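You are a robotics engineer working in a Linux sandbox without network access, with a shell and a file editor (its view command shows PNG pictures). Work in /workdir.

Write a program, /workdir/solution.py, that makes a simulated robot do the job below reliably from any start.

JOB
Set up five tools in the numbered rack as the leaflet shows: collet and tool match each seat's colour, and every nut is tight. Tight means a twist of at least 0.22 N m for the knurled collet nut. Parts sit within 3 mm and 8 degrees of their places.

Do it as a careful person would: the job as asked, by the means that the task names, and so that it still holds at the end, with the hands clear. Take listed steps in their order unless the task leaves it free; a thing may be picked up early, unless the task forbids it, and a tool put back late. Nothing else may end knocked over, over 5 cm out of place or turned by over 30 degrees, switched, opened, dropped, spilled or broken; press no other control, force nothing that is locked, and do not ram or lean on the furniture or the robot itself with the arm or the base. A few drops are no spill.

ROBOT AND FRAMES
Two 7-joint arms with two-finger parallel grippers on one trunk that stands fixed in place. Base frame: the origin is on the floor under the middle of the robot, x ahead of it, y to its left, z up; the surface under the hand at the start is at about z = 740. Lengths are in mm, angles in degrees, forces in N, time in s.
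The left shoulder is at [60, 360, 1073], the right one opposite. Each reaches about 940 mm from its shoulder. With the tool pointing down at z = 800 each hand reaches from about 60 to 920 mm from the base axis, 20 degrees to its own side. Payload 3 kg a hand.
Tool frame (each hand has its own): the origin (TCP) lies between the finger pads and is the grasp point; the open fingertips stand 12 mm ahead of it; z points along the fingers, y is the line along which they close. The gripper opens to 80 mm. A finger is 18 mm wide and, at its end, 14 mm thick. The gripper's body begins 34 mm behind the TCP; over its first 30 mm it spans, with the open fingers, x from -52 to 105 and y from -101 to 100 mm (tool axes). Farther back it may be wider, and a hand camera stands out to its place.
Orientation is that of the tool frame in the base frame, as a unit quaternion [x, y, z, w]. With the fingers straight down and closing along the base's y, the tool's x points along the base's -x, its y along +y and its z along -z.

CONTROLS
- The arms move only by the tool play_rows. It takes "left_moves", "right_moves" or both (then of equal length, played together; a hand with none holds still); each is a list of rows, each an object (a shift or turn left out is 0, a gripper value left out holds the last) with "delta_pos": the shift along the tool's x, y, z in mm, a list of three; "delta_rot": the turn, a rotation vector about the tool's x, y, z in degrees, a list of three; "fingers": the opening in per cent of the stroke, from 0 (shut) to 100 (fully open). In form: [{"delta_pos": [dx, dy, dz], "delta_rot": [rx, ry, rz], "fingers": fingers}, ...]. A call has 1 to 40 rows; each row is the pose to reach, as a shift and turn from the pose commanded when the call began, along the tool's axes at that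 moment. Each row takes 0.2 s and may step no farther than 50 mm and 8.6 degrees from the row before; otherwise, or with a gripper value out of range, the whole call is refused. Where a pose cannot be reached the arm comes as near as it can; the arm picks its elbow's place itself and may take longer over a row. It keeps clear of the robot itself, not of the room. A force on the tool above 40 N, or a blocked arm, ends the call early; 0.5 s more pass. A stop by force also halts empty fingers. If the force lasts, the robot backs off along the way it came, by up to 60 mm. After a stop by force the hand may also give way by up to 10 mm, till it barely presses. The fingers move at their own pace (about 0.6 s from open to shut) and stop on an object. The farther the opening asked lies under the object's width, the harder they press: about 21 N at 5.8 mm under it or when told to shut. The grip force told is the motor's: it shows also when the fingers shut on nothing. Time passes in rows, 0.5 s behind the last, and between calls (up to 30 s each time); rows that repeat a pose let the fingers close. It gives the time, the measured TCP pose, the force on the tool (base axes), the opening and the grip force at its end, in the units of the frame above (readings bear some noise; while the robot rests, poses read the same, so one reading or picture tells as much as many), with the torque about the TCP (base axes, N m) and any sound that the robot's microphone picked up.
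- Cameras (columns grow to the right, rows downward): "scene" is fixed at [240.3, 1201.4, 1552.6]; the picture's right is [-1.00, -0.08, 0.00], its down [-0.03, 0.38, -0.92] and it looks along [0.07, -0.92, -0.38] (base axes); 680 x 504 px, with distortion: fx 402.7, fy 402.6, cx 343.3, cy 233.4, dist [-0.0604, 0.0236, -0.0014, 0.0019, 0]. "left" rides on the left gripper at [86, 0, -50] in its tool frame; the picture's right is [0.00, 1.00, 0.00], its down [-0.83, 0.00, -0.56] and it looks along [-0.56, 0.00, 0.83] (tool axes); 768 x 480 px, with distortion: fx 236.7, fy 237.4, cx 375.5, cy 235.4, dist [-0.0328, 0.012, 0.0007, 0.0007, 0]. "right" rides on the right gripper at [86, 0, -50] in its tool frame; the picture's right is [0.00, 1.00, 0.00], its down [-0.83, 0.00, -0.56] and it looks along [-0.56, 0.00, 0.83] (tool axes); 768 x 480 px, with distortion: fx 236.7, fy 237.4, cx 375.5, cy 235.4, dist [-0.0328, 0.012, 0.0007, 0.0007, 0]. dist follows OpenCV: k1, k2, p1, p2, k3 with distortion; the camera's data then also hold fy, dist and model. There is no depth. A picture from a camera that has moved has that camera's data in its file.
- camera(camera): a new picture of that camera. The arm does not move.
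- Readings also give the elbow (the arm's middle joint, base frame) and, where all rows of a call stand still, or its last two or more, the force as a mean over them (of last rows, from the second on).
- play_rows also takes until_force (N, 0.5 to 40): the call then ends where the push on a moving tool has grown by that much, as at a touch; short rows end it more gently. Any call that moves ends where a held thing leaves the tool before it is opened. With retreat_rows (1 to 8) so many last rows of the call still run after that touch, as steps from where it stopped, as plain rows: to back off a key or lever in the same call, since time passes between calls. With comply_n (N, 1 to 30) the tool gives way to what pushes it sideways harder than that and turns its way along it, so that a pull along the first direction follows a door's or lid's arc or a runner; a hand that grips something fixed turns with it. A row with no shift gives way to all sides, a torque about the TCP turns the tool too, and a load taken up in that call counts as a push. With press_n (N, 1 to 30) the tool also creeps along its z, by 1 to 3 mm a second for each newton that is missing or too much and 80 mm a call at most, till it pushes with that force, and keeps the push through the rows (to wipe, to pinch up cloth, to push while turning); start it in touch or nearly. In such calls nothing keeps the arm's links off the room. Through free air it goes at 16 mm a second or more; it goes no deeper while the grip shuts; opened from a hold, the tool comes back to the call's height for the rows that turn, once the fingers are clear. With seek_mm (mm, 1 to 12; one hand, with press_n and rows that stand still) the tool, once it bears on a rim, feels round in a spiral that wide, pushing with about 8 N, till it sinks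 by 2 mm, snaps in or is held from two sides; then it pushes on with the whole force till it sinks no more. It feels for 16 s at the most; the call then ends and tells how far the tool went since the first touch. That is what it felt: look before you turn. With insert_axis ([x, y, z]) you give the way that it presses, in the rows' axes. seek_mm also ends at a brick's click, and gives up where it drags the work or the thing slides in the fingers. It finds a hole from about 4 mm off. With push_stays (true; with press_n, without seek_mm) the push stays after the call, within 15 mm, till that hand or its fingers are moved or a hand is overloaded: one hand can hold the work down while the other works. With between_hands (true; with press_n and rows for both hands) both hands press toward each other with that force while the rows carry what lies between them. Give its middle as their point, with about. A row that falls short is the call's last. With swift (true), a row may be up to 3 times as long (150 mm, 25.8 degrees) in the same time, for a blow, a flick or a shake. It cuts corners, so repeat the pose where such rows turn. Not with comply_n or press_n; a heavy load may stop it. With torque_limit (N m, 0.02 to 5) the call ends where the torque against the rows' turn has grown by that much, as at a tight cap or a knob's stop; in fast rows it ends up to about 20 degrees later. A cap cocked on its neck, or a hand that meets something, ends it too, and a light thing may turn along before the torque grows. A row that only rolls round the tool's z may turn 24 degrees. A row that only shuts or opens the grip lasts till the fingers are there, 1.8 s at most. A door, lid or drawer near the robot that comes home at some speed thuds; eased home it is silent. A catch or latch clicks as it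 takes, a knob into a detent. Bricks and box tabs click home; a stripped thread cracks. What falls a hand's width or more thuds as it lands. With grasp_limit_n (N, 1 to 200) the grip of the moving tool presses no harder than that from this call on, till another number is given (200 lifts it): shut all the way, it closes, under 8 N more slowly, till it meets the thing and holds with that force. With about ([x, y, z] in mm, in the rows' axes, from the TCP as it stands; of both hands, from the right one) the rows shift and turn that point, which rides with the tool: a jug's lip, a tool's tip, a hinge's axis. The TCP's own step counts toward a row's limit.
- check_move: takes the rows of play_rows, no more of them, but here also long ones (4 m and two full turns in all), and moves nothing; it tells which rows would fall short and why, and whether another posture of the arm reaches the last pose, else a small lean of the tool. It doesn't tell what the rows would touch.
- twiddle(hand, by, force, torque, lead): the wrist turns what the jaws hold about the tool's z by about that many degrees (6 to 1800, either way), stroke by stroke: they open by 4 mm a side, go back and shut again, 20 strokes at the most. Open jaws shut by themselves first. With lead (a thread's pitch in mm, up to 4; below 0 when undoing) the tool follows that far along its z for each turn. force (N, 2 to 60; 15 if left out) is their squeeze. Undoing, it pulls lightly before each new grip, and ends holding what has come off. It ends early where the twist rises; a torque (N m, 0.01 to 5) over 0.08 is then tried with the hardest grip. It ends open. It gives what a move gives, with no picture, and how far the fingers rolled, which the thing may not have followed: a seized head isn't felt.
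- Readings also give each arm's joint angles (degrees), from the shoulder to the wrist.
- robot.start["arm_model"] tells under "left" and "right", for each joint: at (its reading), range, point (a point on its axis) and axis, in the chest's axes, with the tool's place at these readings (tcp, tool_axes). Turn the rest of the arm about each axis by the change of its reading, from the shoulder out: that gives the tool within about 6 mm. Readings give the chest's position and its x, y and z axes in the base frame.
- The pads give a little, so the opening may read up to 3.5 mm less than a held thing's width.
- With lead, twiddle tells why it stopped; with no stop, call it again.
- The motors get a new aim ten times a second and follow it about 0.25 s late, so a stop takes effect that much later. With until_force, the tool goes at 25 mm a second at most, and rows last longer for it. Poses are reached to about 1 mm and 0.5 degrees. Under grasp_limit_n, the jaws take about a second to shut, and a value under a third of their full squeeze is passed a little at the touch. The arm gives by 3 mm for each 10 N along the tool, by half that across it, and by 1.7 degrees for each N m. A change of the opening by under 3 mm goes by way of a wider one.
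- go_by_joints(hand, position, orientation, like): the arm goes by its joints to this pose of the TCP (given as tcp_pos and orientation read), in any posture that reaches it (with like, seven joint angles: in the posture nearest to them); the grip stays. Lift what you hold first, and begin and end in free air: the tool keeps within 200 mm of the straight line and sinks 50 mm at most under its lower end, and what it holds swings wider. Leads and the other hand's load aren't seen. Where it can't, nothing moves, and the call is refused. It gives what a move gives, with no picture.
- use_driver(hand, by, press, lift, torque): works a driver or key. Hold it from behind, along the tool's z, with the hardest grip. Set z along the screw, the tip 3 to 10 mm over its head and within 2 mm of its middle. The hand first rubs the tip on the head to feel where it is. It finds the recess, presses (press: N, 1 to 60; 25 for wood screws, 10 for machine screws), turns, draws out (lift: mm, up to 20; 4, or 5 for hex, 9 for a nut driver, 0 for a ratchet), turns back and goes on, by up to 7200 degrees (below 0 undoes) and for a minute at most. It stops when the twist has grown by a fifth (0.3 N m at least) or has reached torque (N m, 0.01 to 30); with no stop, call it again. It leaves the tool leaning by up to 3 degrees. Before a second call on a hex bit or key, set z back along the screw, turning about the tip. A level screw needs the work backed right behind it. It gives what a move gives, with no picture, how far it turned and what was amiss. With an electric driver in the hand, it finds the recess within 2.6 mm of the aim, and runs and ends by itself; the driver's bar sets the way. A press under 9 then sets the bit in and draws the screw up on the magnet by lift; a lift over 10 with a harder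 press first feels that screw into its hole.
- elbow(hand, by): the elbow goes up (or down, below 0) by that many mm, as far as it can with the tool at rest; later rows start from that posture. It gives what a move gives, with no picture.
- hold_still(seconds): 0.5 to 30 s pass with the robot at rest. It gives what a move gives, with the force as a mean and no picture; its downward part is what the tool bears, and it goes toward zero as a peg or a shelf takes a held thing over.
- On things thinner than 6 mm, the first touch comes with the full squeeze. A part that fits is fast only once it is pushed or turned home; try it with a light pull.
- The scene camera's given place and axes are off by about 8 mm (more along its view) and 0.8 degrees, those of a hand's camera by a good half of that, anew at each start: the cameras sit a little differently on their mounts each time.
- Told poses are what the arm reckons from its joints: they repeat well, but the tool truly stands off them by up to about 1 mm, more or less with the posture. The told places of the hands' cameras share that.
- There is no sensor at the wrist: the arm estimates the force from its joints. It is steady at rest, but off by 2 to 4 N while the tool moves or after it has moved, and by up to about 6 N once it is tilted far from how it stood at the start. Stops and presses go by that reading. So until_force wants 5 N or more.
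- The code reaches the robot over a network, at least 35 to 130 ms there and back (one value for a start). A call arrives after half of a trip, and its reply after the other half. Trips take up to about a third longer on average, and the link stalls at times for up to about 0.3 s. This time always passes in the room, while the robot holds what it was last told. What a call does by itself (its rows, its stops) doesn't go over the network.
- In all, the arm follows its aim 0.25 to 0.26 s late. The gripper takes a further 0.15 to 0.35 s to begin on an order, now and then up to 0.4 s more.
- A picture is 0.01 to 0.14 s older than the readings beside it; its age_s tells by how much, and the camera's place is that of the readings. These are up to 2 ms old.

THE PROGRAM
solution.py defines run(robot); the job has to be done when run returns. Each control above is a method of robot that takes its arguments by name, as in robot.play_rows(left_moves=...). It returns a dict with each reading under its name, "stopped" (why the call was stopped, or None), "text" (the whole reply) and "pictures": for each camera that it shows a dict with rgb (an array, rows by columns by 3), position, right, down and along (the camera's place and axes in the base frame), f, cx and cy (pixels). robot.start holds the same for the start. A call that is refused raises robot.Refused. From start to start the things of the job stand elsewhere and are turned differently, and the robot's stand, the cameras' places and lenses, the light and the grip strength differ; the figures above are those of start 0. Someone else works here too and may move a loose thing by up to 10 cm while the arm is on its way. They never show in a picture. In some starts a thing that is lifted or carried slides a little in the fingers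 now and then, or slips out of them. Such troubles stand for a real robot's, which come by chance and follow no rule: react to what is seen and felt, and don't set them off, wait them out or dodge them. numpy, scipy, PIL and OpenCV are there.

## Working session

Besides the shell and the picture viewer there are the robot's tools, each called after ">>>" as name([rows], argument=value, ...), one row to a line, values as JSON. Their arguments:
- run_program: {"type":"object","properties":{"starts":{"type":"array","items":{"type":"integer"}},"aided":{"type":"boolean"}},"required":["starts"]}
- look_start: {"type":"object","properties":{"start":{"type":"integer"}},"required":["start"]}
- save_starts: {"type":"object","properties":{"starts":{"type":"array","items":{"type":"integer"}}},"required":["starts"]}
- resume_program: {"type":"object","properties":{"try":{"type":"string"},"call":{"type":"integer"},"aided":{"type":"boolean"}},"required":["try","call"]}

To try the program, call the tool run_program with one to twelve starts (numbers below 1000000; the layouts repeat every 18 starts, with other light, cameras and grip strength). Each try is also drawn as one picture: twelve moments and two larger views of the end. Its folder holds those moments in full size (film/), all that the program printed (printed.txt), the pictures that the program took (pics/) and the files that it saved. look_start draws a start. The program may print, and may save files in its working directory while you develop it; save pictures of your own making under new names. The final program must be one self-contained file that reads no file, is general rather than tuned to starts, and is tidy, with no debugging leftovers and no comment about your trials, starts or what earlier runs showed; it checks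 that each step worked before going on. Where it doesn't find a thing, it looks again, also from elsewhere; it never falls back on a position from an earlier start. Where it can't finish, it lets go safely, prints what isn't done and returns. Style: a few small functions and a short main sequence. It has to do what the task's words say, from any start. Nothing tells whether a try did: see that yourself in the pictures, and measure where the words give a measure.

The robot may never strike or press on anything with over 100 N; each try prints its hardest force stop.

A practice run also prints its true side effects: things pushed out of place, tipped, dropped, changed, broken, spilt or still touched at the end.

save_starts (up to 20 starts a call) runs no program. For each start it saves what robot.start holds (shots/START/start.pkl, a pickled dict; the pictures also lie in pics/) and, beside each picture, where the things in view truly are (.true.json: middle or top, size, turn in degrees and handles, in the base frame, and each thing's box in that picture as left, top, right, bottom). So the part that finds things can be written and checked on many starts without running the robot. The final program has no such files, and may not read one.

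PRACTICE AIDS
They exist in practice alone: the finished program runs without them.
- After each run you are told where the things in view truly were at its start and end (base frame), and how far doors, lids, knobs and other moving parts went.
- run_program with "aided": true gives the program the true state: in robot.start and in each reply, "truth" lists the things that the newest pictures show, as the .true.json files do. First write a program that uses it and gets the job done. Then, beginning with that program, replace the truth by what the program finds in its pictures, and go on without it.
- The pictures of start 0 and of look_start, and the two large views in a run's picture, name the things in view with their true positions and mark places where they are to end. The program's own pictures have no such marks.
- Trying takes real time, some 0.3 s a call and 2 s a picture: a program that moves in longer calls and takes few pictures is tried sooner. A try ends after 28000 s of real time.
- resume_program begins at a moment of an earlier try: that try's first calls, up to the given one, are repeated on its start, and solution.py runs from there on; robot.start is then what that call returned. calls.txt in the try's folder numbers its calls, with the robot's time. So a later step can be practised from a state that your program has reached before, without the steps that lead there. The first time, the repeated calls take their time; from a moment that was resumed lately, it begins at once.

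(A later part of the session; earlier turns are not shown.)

View /workdir/v/m_left0.png

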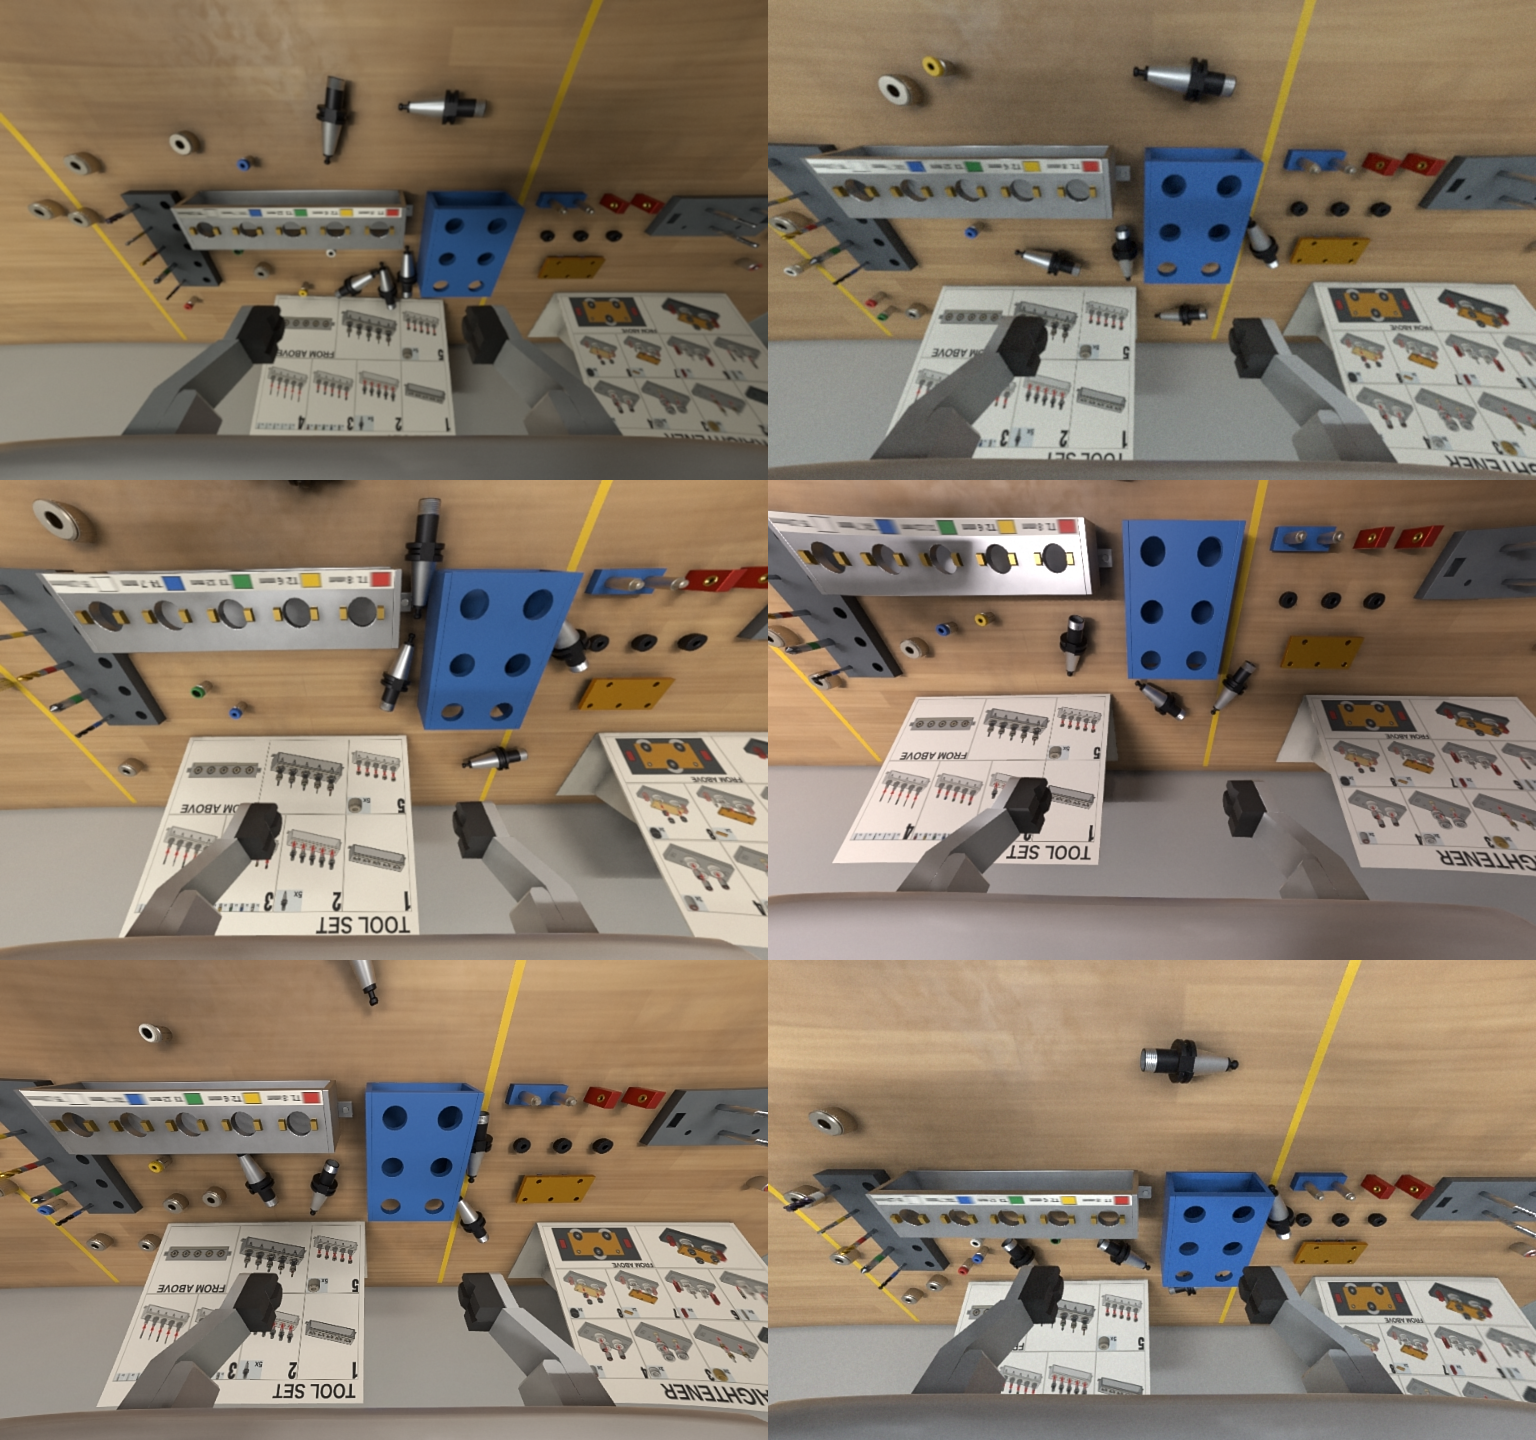

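View /workdir/v/m_right0.png

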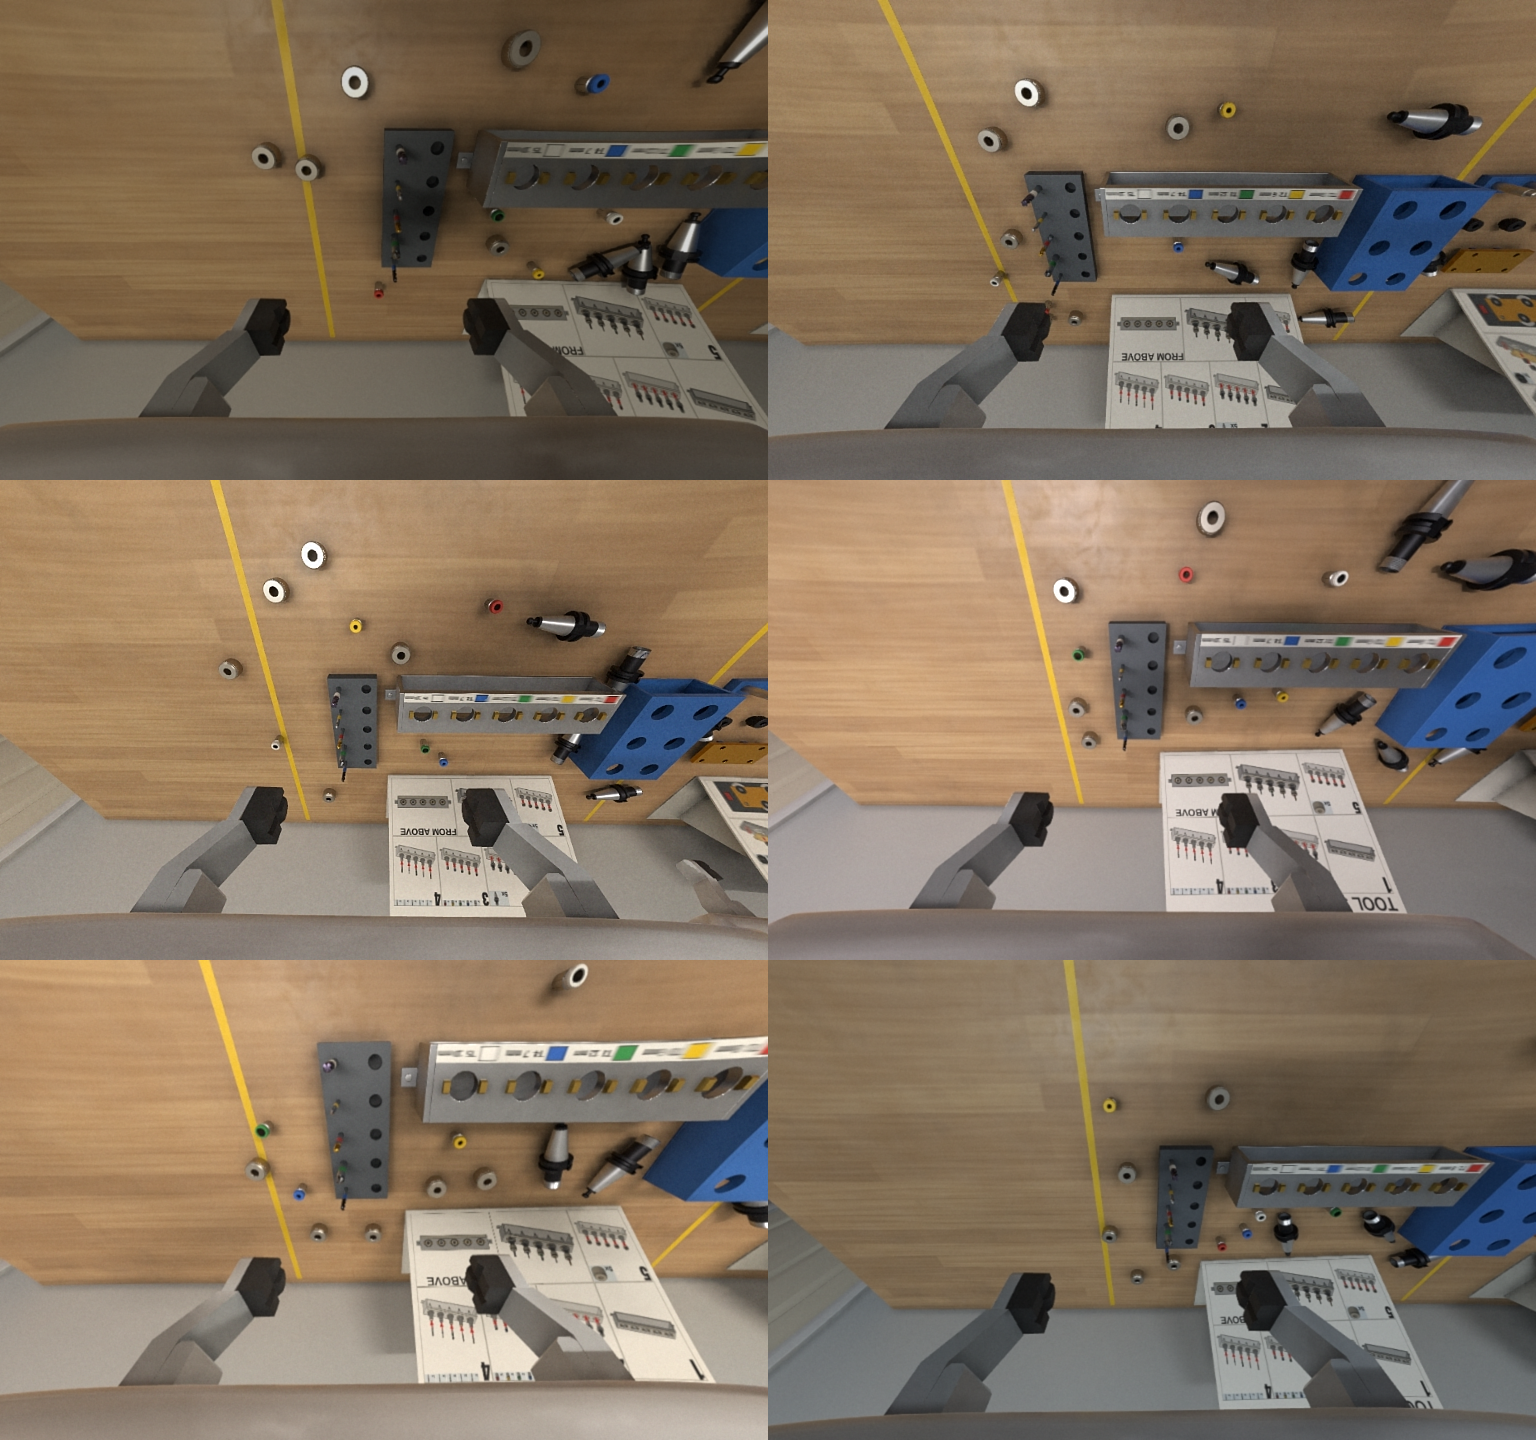

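View /workdir/v/m_scene0.png

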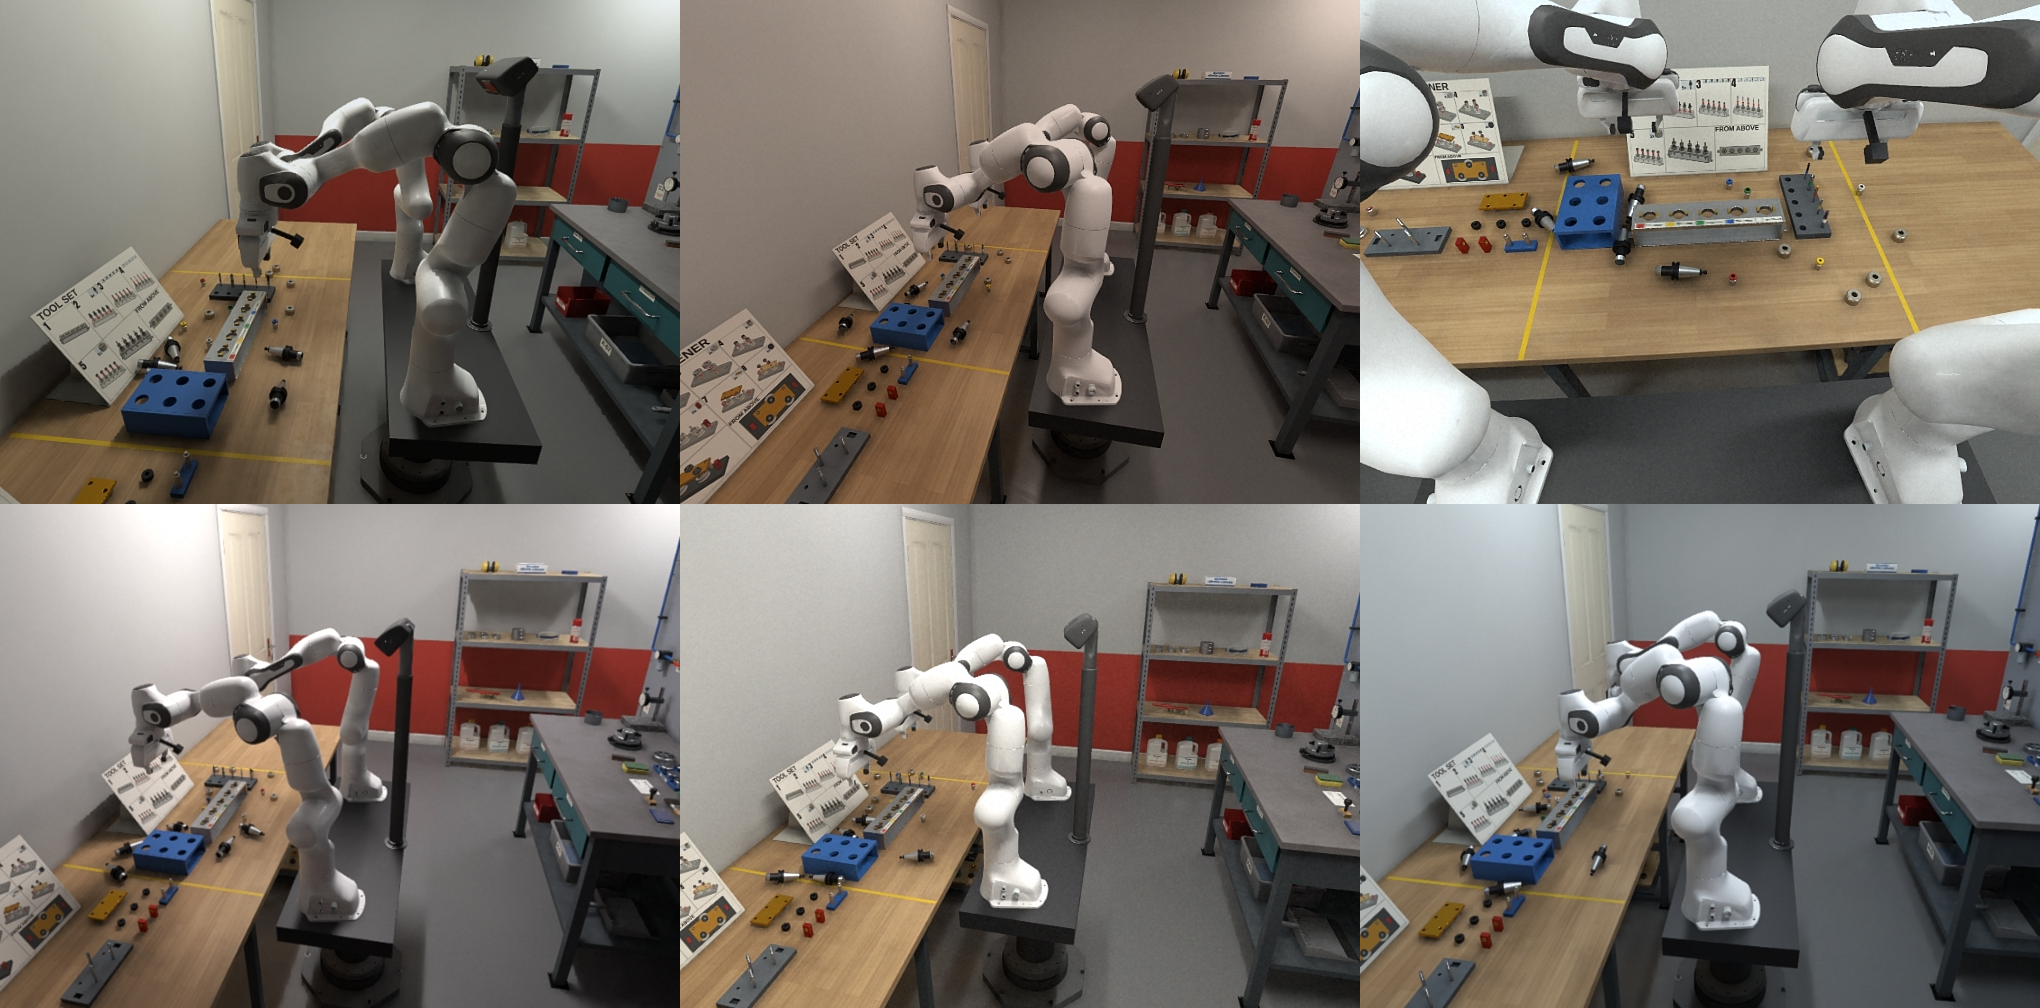

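```bash
cd /workdir; cat > tab.py <<'E'
import json,pickle,sys
for s in range(18):
    d=pickle.load(open(f'shots/{s}/start.pkl','rb'))
    th={}
    for c in ['scene','right','left']:
        j=json.load(open(f'shots/{s}/pics/000_{c}.true.json'))
        for t in j['things']: th[(t['name'],tuple(t['centre']))]=t
    print('START',s,d['left_tcp_pos'],d['right_tcp_pos'],d['chest position'],d['pictures']['scene']['position'],d['pictures']['left']['f'],d['pictures']['right']['f'],[k for k in j if k not in('things','time_s')])
    out={}
    for k in sorted(th):
        t=th[k]; n=t['name']
        g='H' if 'holder' in n else 'N' if 'nut' in n else 'C' if 'collet' in n else 'T' if 'banded' in n else n
        c=t['centre']
        out.setdefault(g,[]).append(f"{n[0] if g in 'CT' else ''}({c[0]:.0f},{c[1]:.0f},{c[2]:.0f})"+(f"y{t['yaw']:.0f}t{t['tilt']}" if g=='H' or t['tilt'] else ''))
    for g in out: print('  ',g,' '.join(out[g]))
E
python3 tab.py
```

```text
START 0 [498.7, 291.3, 1092.7] [614.3, -183.5, 1032.0] [0.0, 0.1, 1072.9] [ 240.3 1201.4 1552.6] 236.7 236.7 []
   T b(801,-151,781) g(753,-151,781) r(705,-151,781) w(609,-151,781) y(657,-151,781)
   C b(533,77,756) g(709,10,756) r(886,-175,756) w(714,202,756) y(833,123,756)
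   N (622,-337,752)
   H (452,386,760)y91t76 (474,225,762)y168t90 (773,361,761)y79t75 (809,250,762)y-53t90 (817,317,760)y13t76
START 1 [543.4, 183.2, 1052.1] [494.1, -182.0, 1072.8] [-0.0, -0.1, 1072.9] [  30.  1143.1 1575.7] 236.7 236.7 []
   T b(751,-351,781) g(703,-351,781) r(655,-351,781) w(559,-351,781) y(607,-351,781)
   C b(676,-111,756) g(910,-414,756) r(862,-408,756) w(766,-492,756) y(443,-63,756)
   N (667,-434,752)
   H (455,232,762)y83t90 (696,393,762)y36t90 (730,152,762)y-176t90 (743,6,762)y69t90 (900,268,760)y113t76
START 2 [622.4, 107.5, 1045.8] [435.7, -279.2, 1101.9] [-0.1, 0.0, 1072.9] [ -80.1   -4.4 1502.6] 236.7 236.7 []
   T b(751,-351,781) g(703,-351,781) r(655,-351,781) w(559,-351,781) y(607,-351,781)
   C b(744,-124,756) g(703,-172,756) r(412,-98,756) w(695,-501,756) y(442,-313,756)
   N (889,-407,752)
   H (440,22,762)y84t90 (537,171,762)y179t90 (624,383,762)y43t90 (678,148,760)y-19t76 (865,345,762)y105t90
START 3 [665.3, 213.1, 1113.5] [543.4, -317.4, 1091.8] [0.1, -0.0, 1073.1] [-235.4 1487.7 1836.6] 236.7 236.7 []
   T b(751,-351,781) g(703,-351,781) r(655,-351,781) w(559,-351,781) y(607,-351,781)
   C b(680,-131,756) g(586,-424,756) r(469,-256,756) w(472,-38,756) y(664,-57,756)
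   N (490,-431,752)
   H (404,49,762)y-18t90 (465,164,762)y84t90 (718,85,760)y161t76 (795,381,762)y154t90 (818,245,762)y51t90
START 4 [570.4, 294.2, 1068.7] [611.9, -200.6, 1049.6] [-0.1, -0.0, 1073.0] [-258.  1607.1 1759.3] 236.7 236.7 []
   T b(751,-251,781) g(703,-251,781) r(655,-251,781) w(559,-251,781) y(607,-251,781)
   C b(758,-332,756) g(645,-365,756) r(364,-312,756) w(479,17,756) y(665,-73,756)
   N (864,-206,752)
   H (395,276,762)y-159t90 (640,464,762)y-174t90 (688,89,762)y15t90 (718,202,762)y155t90 (782,487,760)y37t76
START 5 [491.9, 151.9, 1025.4] [516.0, -401.1, 1082.2] [0.0, 0.1, 1073.0] [ -71.8 1452.2 1671.8] 236.7 236.7 []
   T b(801,-351,781) g(753,-351,781) r(705,-351,781) w(609,-351,781) y(657,-351,781)
   C b(774,-180,756) g(719,-13,756) r(812,-227,756) w(727,-165,756) y(513,-450,756)
   N (635,-429,752)
   H (433,207,760)y-93t76 (658,383,762)y28t90 (769,116,762)y-129t90 (789,-88,762)y-158t90 (858,266,762)y-69t90
START 6 [479.4, 271.3, 1116.4] [534.5, -214.6, 1017.1] [0.1, 0.2, 1072.9] [-138.1 1149.7 1737.6] 236.7 236.7 []
   T b(801,-201,781) g(753,-201,781) r(705,-201,781) w(609,-201,781) y(657,-201,781)
   C b(542,-286,756) r(663,-321,756) w(577,-404,756) y(555,-83,756)
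   N (376,-201,752) (918,-306,752)
   H (545,307,762)y12t90 (743,299,762)y172t90 (773,189,760)y104t76 (790,106,762)y-143t90 (886,338,761)y-120t75
START 7 [550.1, 232.4, 1044.4] [598.7, -216.9, 1073.8] [0.0, 0.0, 1073.0] [-690.3 1514.9 1994.8] 236.7 236.7 []
   T b(751,-201,781) g(703,-201,781) r(655,-201,781) w(559,-201,781) y(607,-201,781)
   C b(712,-394,756) g(653,124,756) r(667,56,756) w(746,-298,756) y(894,-313,756)
   N (731,-50,752)
   H (381,361,762)y-107t90 (448,170,762)y-126t90 (480,477,762)y-175t90 (731,191,762)y-100t90 (810,465,760)y115t76
START 8 [453.9, 298.2, 1044.9] [565.8, -161.3, 1067.9] [-0.1, -0.1, 1073.0] [ -81.4 1686.1 1604. ] 236.7 236.7 []
   T b(751,-151,781) g(703,-151,781) r(655,-151,781) w(559,-151,781) y(607,-151,781)
   C b(382,-19,756) g(697,229,756) r(459,182,756) w(485,19,756) y(635,-205,756)
   N (730,-26,752)
   H (455,376,762)y-1t90 (462,252,760)y3t76 (556,557,762)y10t90 (682,339,761)y100t75 (855,461,762)y-107t90
START 9 [590.5, 206.6, 1027.8] [615.7, -326.9, 1033.3] [0.0, -0.2, 1073.0] [  36.3 1657.9 1607.4] 236.7 236.7 []
   T b(751,-251,781) g(703,-251,781) r(655,-251,781) w(559,-251,781) y(607,-251,781)
   C b(357,-232,756) g(784,-253,756) r(706,-139,756) w(725,-25,756) y(483,-34,756)
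   N (725,-455,752)
   H (361,261,762)y-77t90 (463,428,762)y156t90 (670,100,762)y-62t90 (699,214,762)y9t90 (793,496,762)y63t90
START 10 [604.1, 344.3, 1097.1] [584.1, -190.3, 1092.7] [0.0, -0.0, 1072.8] [1.2000e+00 1.5434e+03 1.8147e+03] 236.7 236.7 []
   T b(751,-251,781) g(703,-251,781) r(655,-251,781) w(559,-251,781) y(607,-251,781)
   C b(397,7,756) g(790,-83,756) r(731,140,756) w(840,-274,756) y(693,-65,756)
   N (500,-311,752)
   H (384,198,762)y15t90 (415,338,762)y150t90 (617,260,802)y-60t14 (669,119,760)y-100t76 (829,438,762)y-43t90
START 11 [622.4, 106.5, 1097.1] [462.9, -293.1, 1092.8] [0.1, 0.1, 1073.1] [ 131.8 1022.4 1637.2] 236.7 236.7 []
   T b(751,-301,781) g(703,-301,781) r(655,-301,781) w(559,-301,781) y(607,-301,781)
   C b(490,33,756) g(821,-278,756) r(756,-150,756) w(538,-213,756) y(722,-449,756)
   N (447,-77,752)
   H (393,294,762)y108t90 (405,74,762)y81t90 (412,151,760)y164t76 (624,217,802)y-20t14 (666,-11,762)y168t90
START 12 [483.0, 44.8, 1034.4] [586.5, -361.3, 1038.6] [-0.1, -0.0, 1073.0] [ -81.    -4.9 1501.3] 236.7 236.7 []
   T b(751,-351,781) g(703,-351,781) r(655,-351,781) w(559,-351,781) y(607,-351,781)
   C b(672,-70,756) g(748,-227,756) r(462,-128,756) w(667,-420,756) y(878,-374,756)
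   N (316,-215,752)
   H (371,-26,762)y-124t90 (431,69,762)y-122t90 (530,364,762)y-169t90 (688,84,760)y-139t76 (800,111,761)y3t75
START 13 [503.9, 267.0, 1095.7] [638.7, -188.8, 1089.0] [0.0, 0.1, 1072.8] [-816.4 1793.5 2296.9] 236.7 236.7 []
   T b(751,-201,781) g(703,-201,781) r(655,-201,781) w(559,-201,781) y(607,-201,781)
   C b(494,-16,756) g(501,90,756) r(722,80,756) w(524,-224,756) y(725,-60,756)
   N (835,-211,752)
   H (373,350,762)y-9t90 (483,279,762)y93t90 (684,302,760)y0t76 (711,211,762)y-168t90 (868,418,762)y44t90
START 14 [473.7, 234.7, 1110.2] [548.3, -160.6, 1061.4] [-0.0, -0.0, 1073.0] [ 148.1 1167.7 1631. ] 236.7 236.7 []
   T b(751,-251,781) g(703,-251,781) r(655,-251,781) w(559,-251,781) y(607,-251,781)
   C b(457,-420,756) g(884,-327,756) r(807,-219,756) w(442,-370,756) y(691,87,756)
   N (422,-304,752)
   H (412,258,762)y80t90 (446,150,762)y5t90 (449,450,762)y113t90 (730,176,760)y-4t76 (822,362,762)y77t90
START 15 [487.7, 162.6, 1063.7] [505.0, -217.2, 1081.4] [-0.2, -0.0, 1072.9] [  27.8 1412.7 2102.6] 236.7 236.7 []
   T b(801,-301,781) g(753,-301,781) r(705,-301,781) w(609,-301,781) y(657,-301,781)
   C b(729,-20,756) g(540,-23,756) r(755,-423,756) w(488,52,756) y(836,-193,756)
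   N (474,-178,752)
   H (513,338,762)y1t90 (540,142,762)y-177t90 (558,215,762)y-66t90 (804,104,762)y-72t90 (859,349,760)y-78t76
START 16 [612.0, 316.3, 1059.2] [546.4, -208.9, 1028.8] [-0.1, -0.1, 1073.0] [-268.5 1300.  1744.9] 236.7 236.7 []
   T b(751,-151,781) g(703,-151,781) r(655,-151,781) w(559,-151,781) y(607,-151,781)
   C g(605,-207,756) r(661,95,756) w(793,-125,756) y(666,28,756)
   N (426,-40,752) (508,-353,752)
   H (462,334,762)y94t90 (482,119,762)y-171t90 (680,341,761)y-141t75 (735,228,762)y-31t90 (841,497,762)y19t90
START 17 [625.9, 170.1, 1064.2] [413.3, -313.0, 1052.2] [-0.0, -0.0, 1072.9] [-574.5 1568.2 1570.9] 236.7 236.7 []
   T b(801,-301,781) g(753,-301,781) r(705,-301,781) w(609,-301,781) y(657,-301,781)
   C b(781,-442,756) g(522,-453,756) r(631,-507,756) w(544,-230,756) y(475,-306,756)
   N (854,-401,752)
   H (403,304,762)y52t90 (525,44,762)y-82t90 (683,430,761)y99t75 (754,-7,761)y86t75 (879,370,762)y-112t90
```

```bash
cd /workdir; python3 -c "
from PIL import Image
im=Image.open('shots/2/pics/000_left.png').crop((110,245,430,465)).rotate(180).resize((1280,880),Image.LANCZOS); im.save('v/a.png')"
```

```text
(no output)
```

View /workdir/v/a.png

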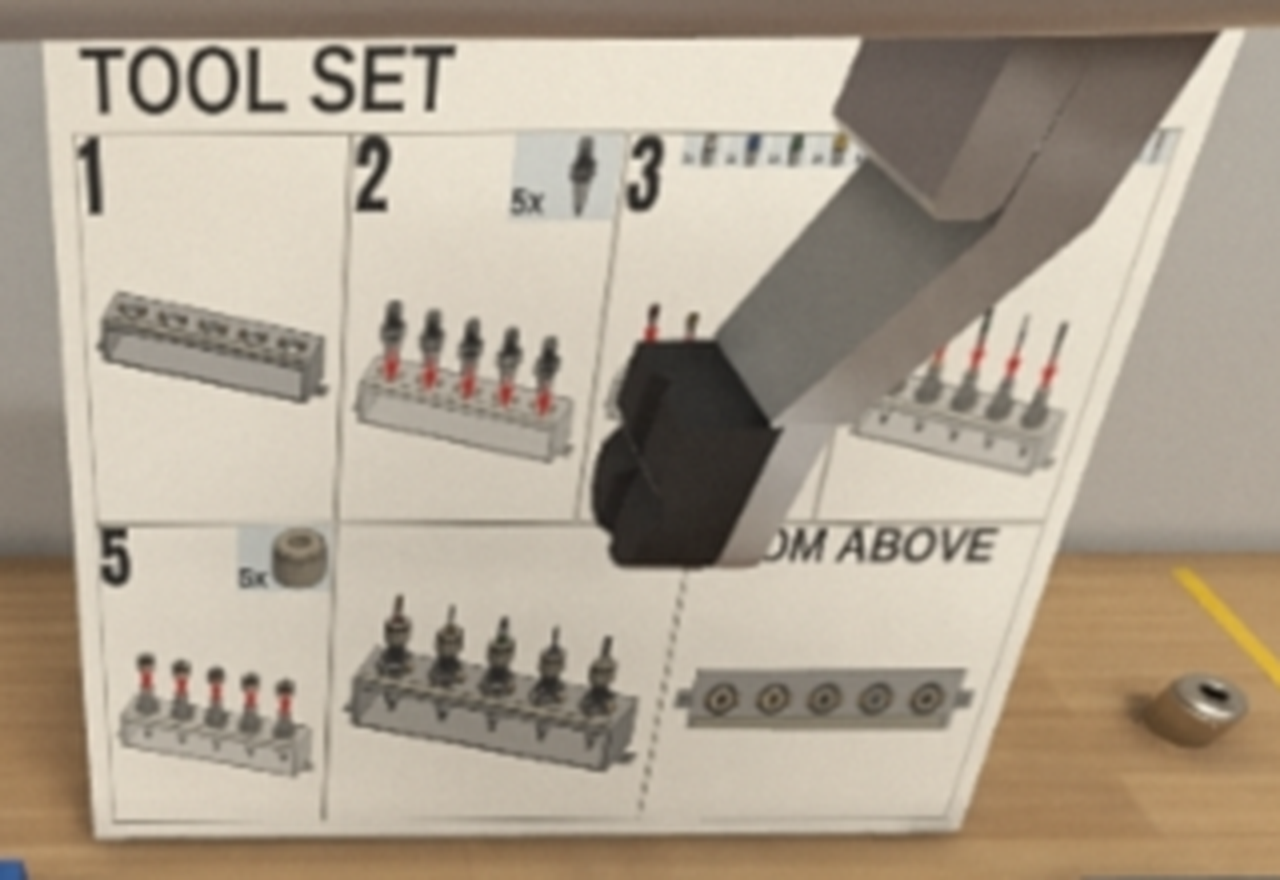

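View /workdir/v/m_left1.png

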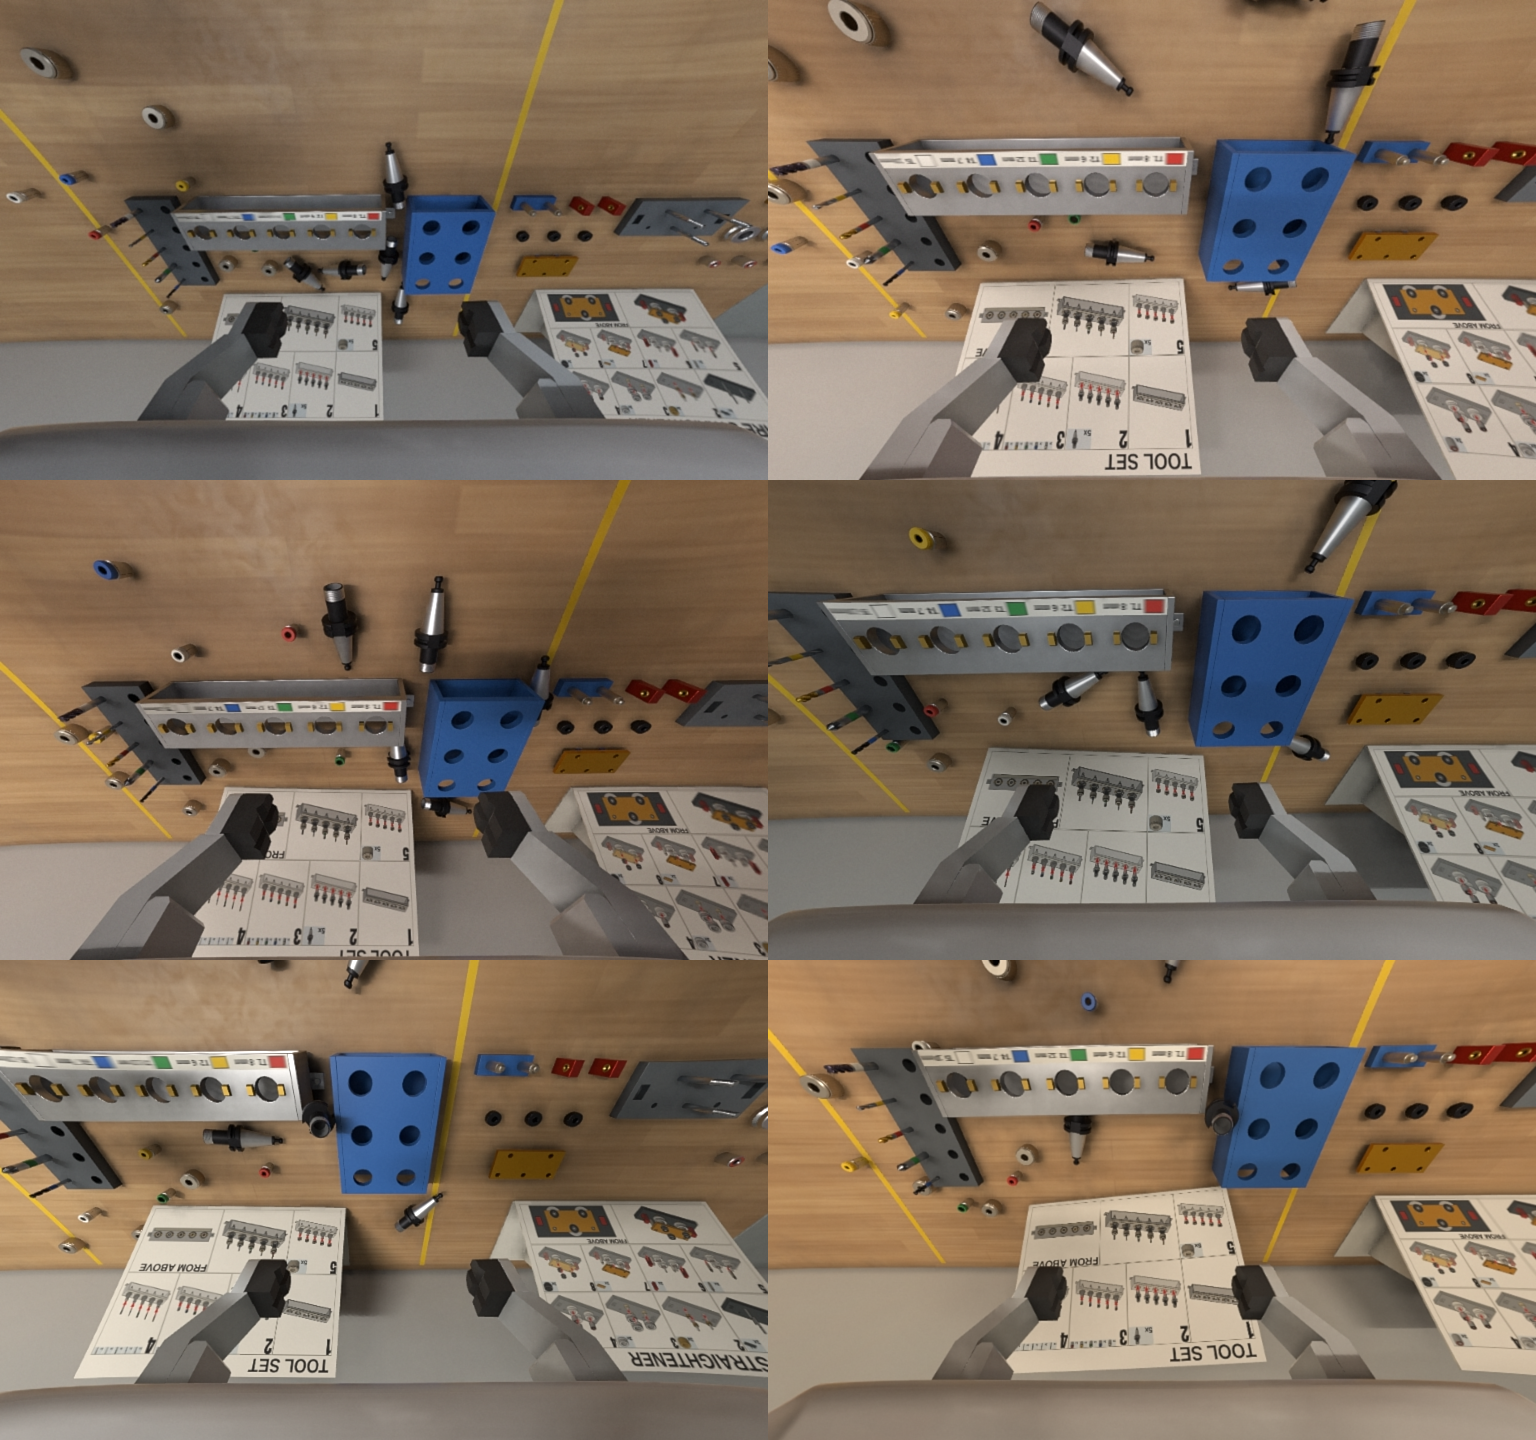

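View /workdir/v/m_left2.png

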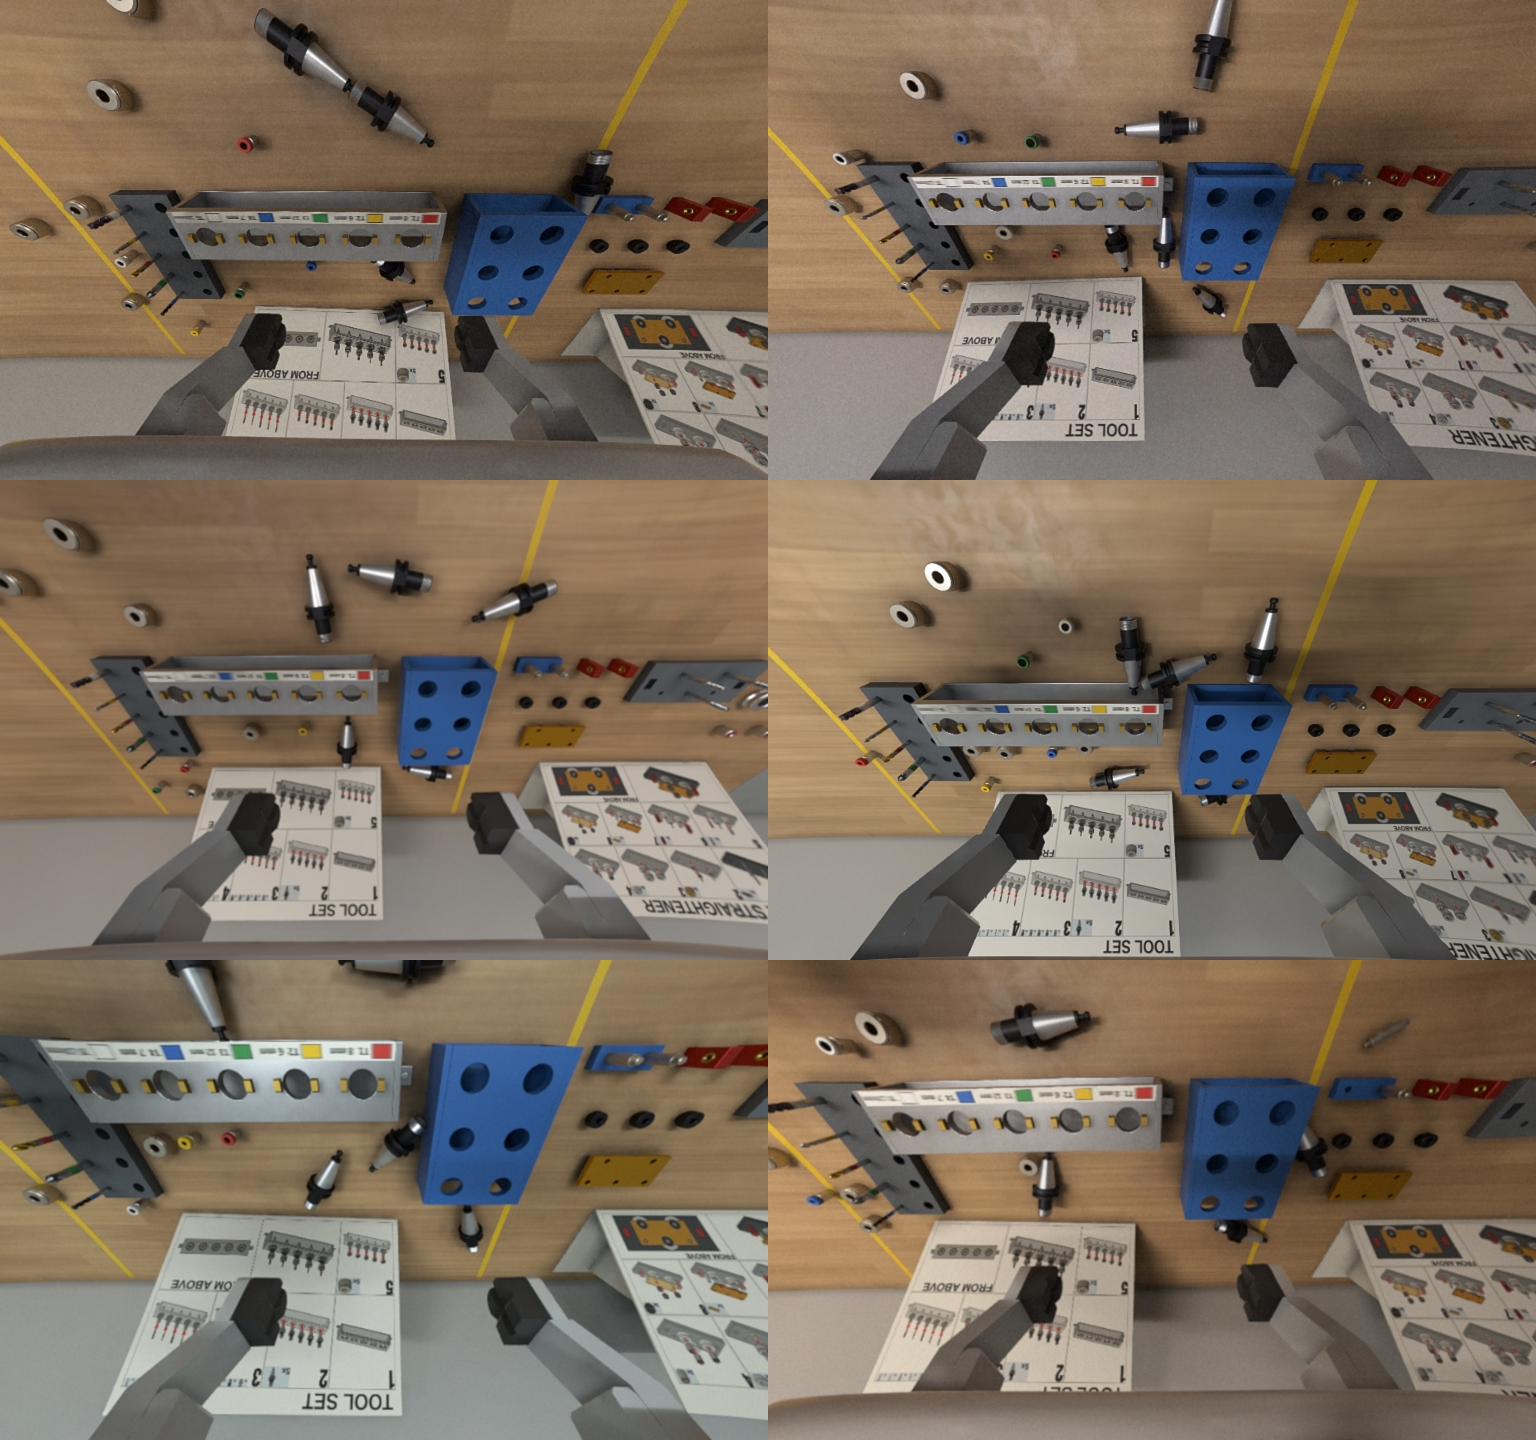

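```bash
cd /workdir; mkdir -p dev; cat > dev/base0.py <<'E'
import numpy as np, time, pickle
from scipy.spatial.transform import Rotation as Rot
def unit(v):
    v=np.asarray(v,float); return v/np.linalg.norm(v)
def rot(axis,deg): return Rot.from_rotvec(unit(axis)*np.radians(deg)).as_matrix()
DOWN=np.diag([-1.,1,-1]); Z=np.array([0,0,1.])
def down(yaw=0,pitch=0): return rot(Z,yaw)@DOWN@rot([0,1,0],pitch)
class Hand:
    def __init__(s,robot,side):
        s.robot=robot; s.side=side; s.read(robot.start); s.sync()
    def read(s,r):
        k=s.side+'_'; s.r=r
        s.p=np.array(r[k+'tcp_pos'],float); s.R=Rot.from_quat(r[k+'orientation']).as_matrix()
        s.F=np.array(r[k+'wrist_force']); s.T=np.array(r[k+'torque']); s.gap=r[k+'finger_gap']; s.q=np.array(r[k+'joint angles']); s.gf=r[k+'grip_force']
        return r
    def sync(s): s.cp=s.p.copy(); s.cR=s.R.copy()
    def row(s,p,R,f=None):
        d={'delta_pos':(s.cR.T@(p-s.cp)).tolist(),'delta_rot':np.degrees(Rot.from_matrix(s.cR.T@R).as_rotvec()).tolist()}
        if f is not None: d['fingers']=float(np.clip(f/0.8,0,100))
        return d
    def move(s,p=None,R=None,f=None,step=40,turn=8,hold=0,**kw):
        p=s.cp.copy() if p is None else np.array(p,float); R=s.cR.copy() if R is None else R
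        w=Rot.from_matrix(s.cR.T@R).as_rotvec()
        n=int(max(1,np.ceil(np.linalg.norm(p-s.cp)/step),np.ceil(np.degrees(np.linalg.norm(w))/turn)))
        poses=[(s.cp+(p-s.cp)*i/n,s.cR@Rot.from_rotvec(w*i/n).as_matrix()) for i in range(1,n+1)]+[(p,R)]*hold
        for i in range(0,len(poses),40):
            ch=poses[i:i+40]
            r=s.read(s.robot.play_rows(**{s.side+'_moves':[s.row(a,b,f) for a,b in ch]},**kw))
            s.cp,s.cR=ch[-1]
            if r['stopped']:
                print('STOPPED',s.side,r['stopped']); s.sync(); break
        if 'press_n' in kw or 'comply_n' in kw: s.sync()
        return r
    def show(s,tag=''):
        print(f"{tag} t={s.r['t']} p={s.p} err={np.round(s.p-s.cp,2)} rerr={np.round(np.degrees(Rot.from_matrix(s.R@s.cR.T).as_rotvec()),2)} F={s.F} T={s.T} gap={s.gap} gf={s.gf} q={s.q}")
    def pic(s):
        r=s.robot.camera(camera=s.side); s.last=r; return r['pictures'][s.side]
E
cat > dev/e1.py <<'E'
def run(robot):
    L=Hand(robot,'left'); R=Hand(robot,'right')
    print([a for a in dir(robot) if not a.startswith('_')])
    import os; print(os.getcwd())
    t=time.time(); r=L.move([700,250,1000],down(0,34)); print(time.time()-t); print(r['text']); print(list(r.keys()),list(r['pictures'].keys())); L.show()
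    t=time.time(); L.pic(); print(time.time()-t, L.last['text'], list(L.last.keys()))
    print(L.last.get('truth'))
    for p,o in [([700,250,900],down(0,34)),([640,280,860],down(0,10)),([560,225,830],down(0,30)),([540,386,830],down(0,30)),([452,386,810],down(0,-10)),([474,225,815],down(90,-10)),([520,225,900],down(0,0)),([800,200,1000],down(0,-10))]:
        L.move(p,o); L.show(); L.pic()
    L.move([500,350,1050],down())
    for p,o in [([700,-200,1000],down(0,34)),([622,-337,795],down(0,0)),([622,-337,900],down(0,0)),([533,77,900],down(0,0)),([533,77,800],down(0,0)),([533,77,900],down(0,0)),([657,-151,900],down(90,0)),([657,-151,840],down(90,0)),([753,-151,840],down(90,0)),([705,-190,860],down(90,-30))]:
        R.move(p,o); R.show(); R.pic()
    print(robot.check_move(right_moves=[R.row(np.array([1100,0,900.]),down())]))
E
cat dev/base0.py dev/e1.py > solution.py
```

```text
(no output)
```

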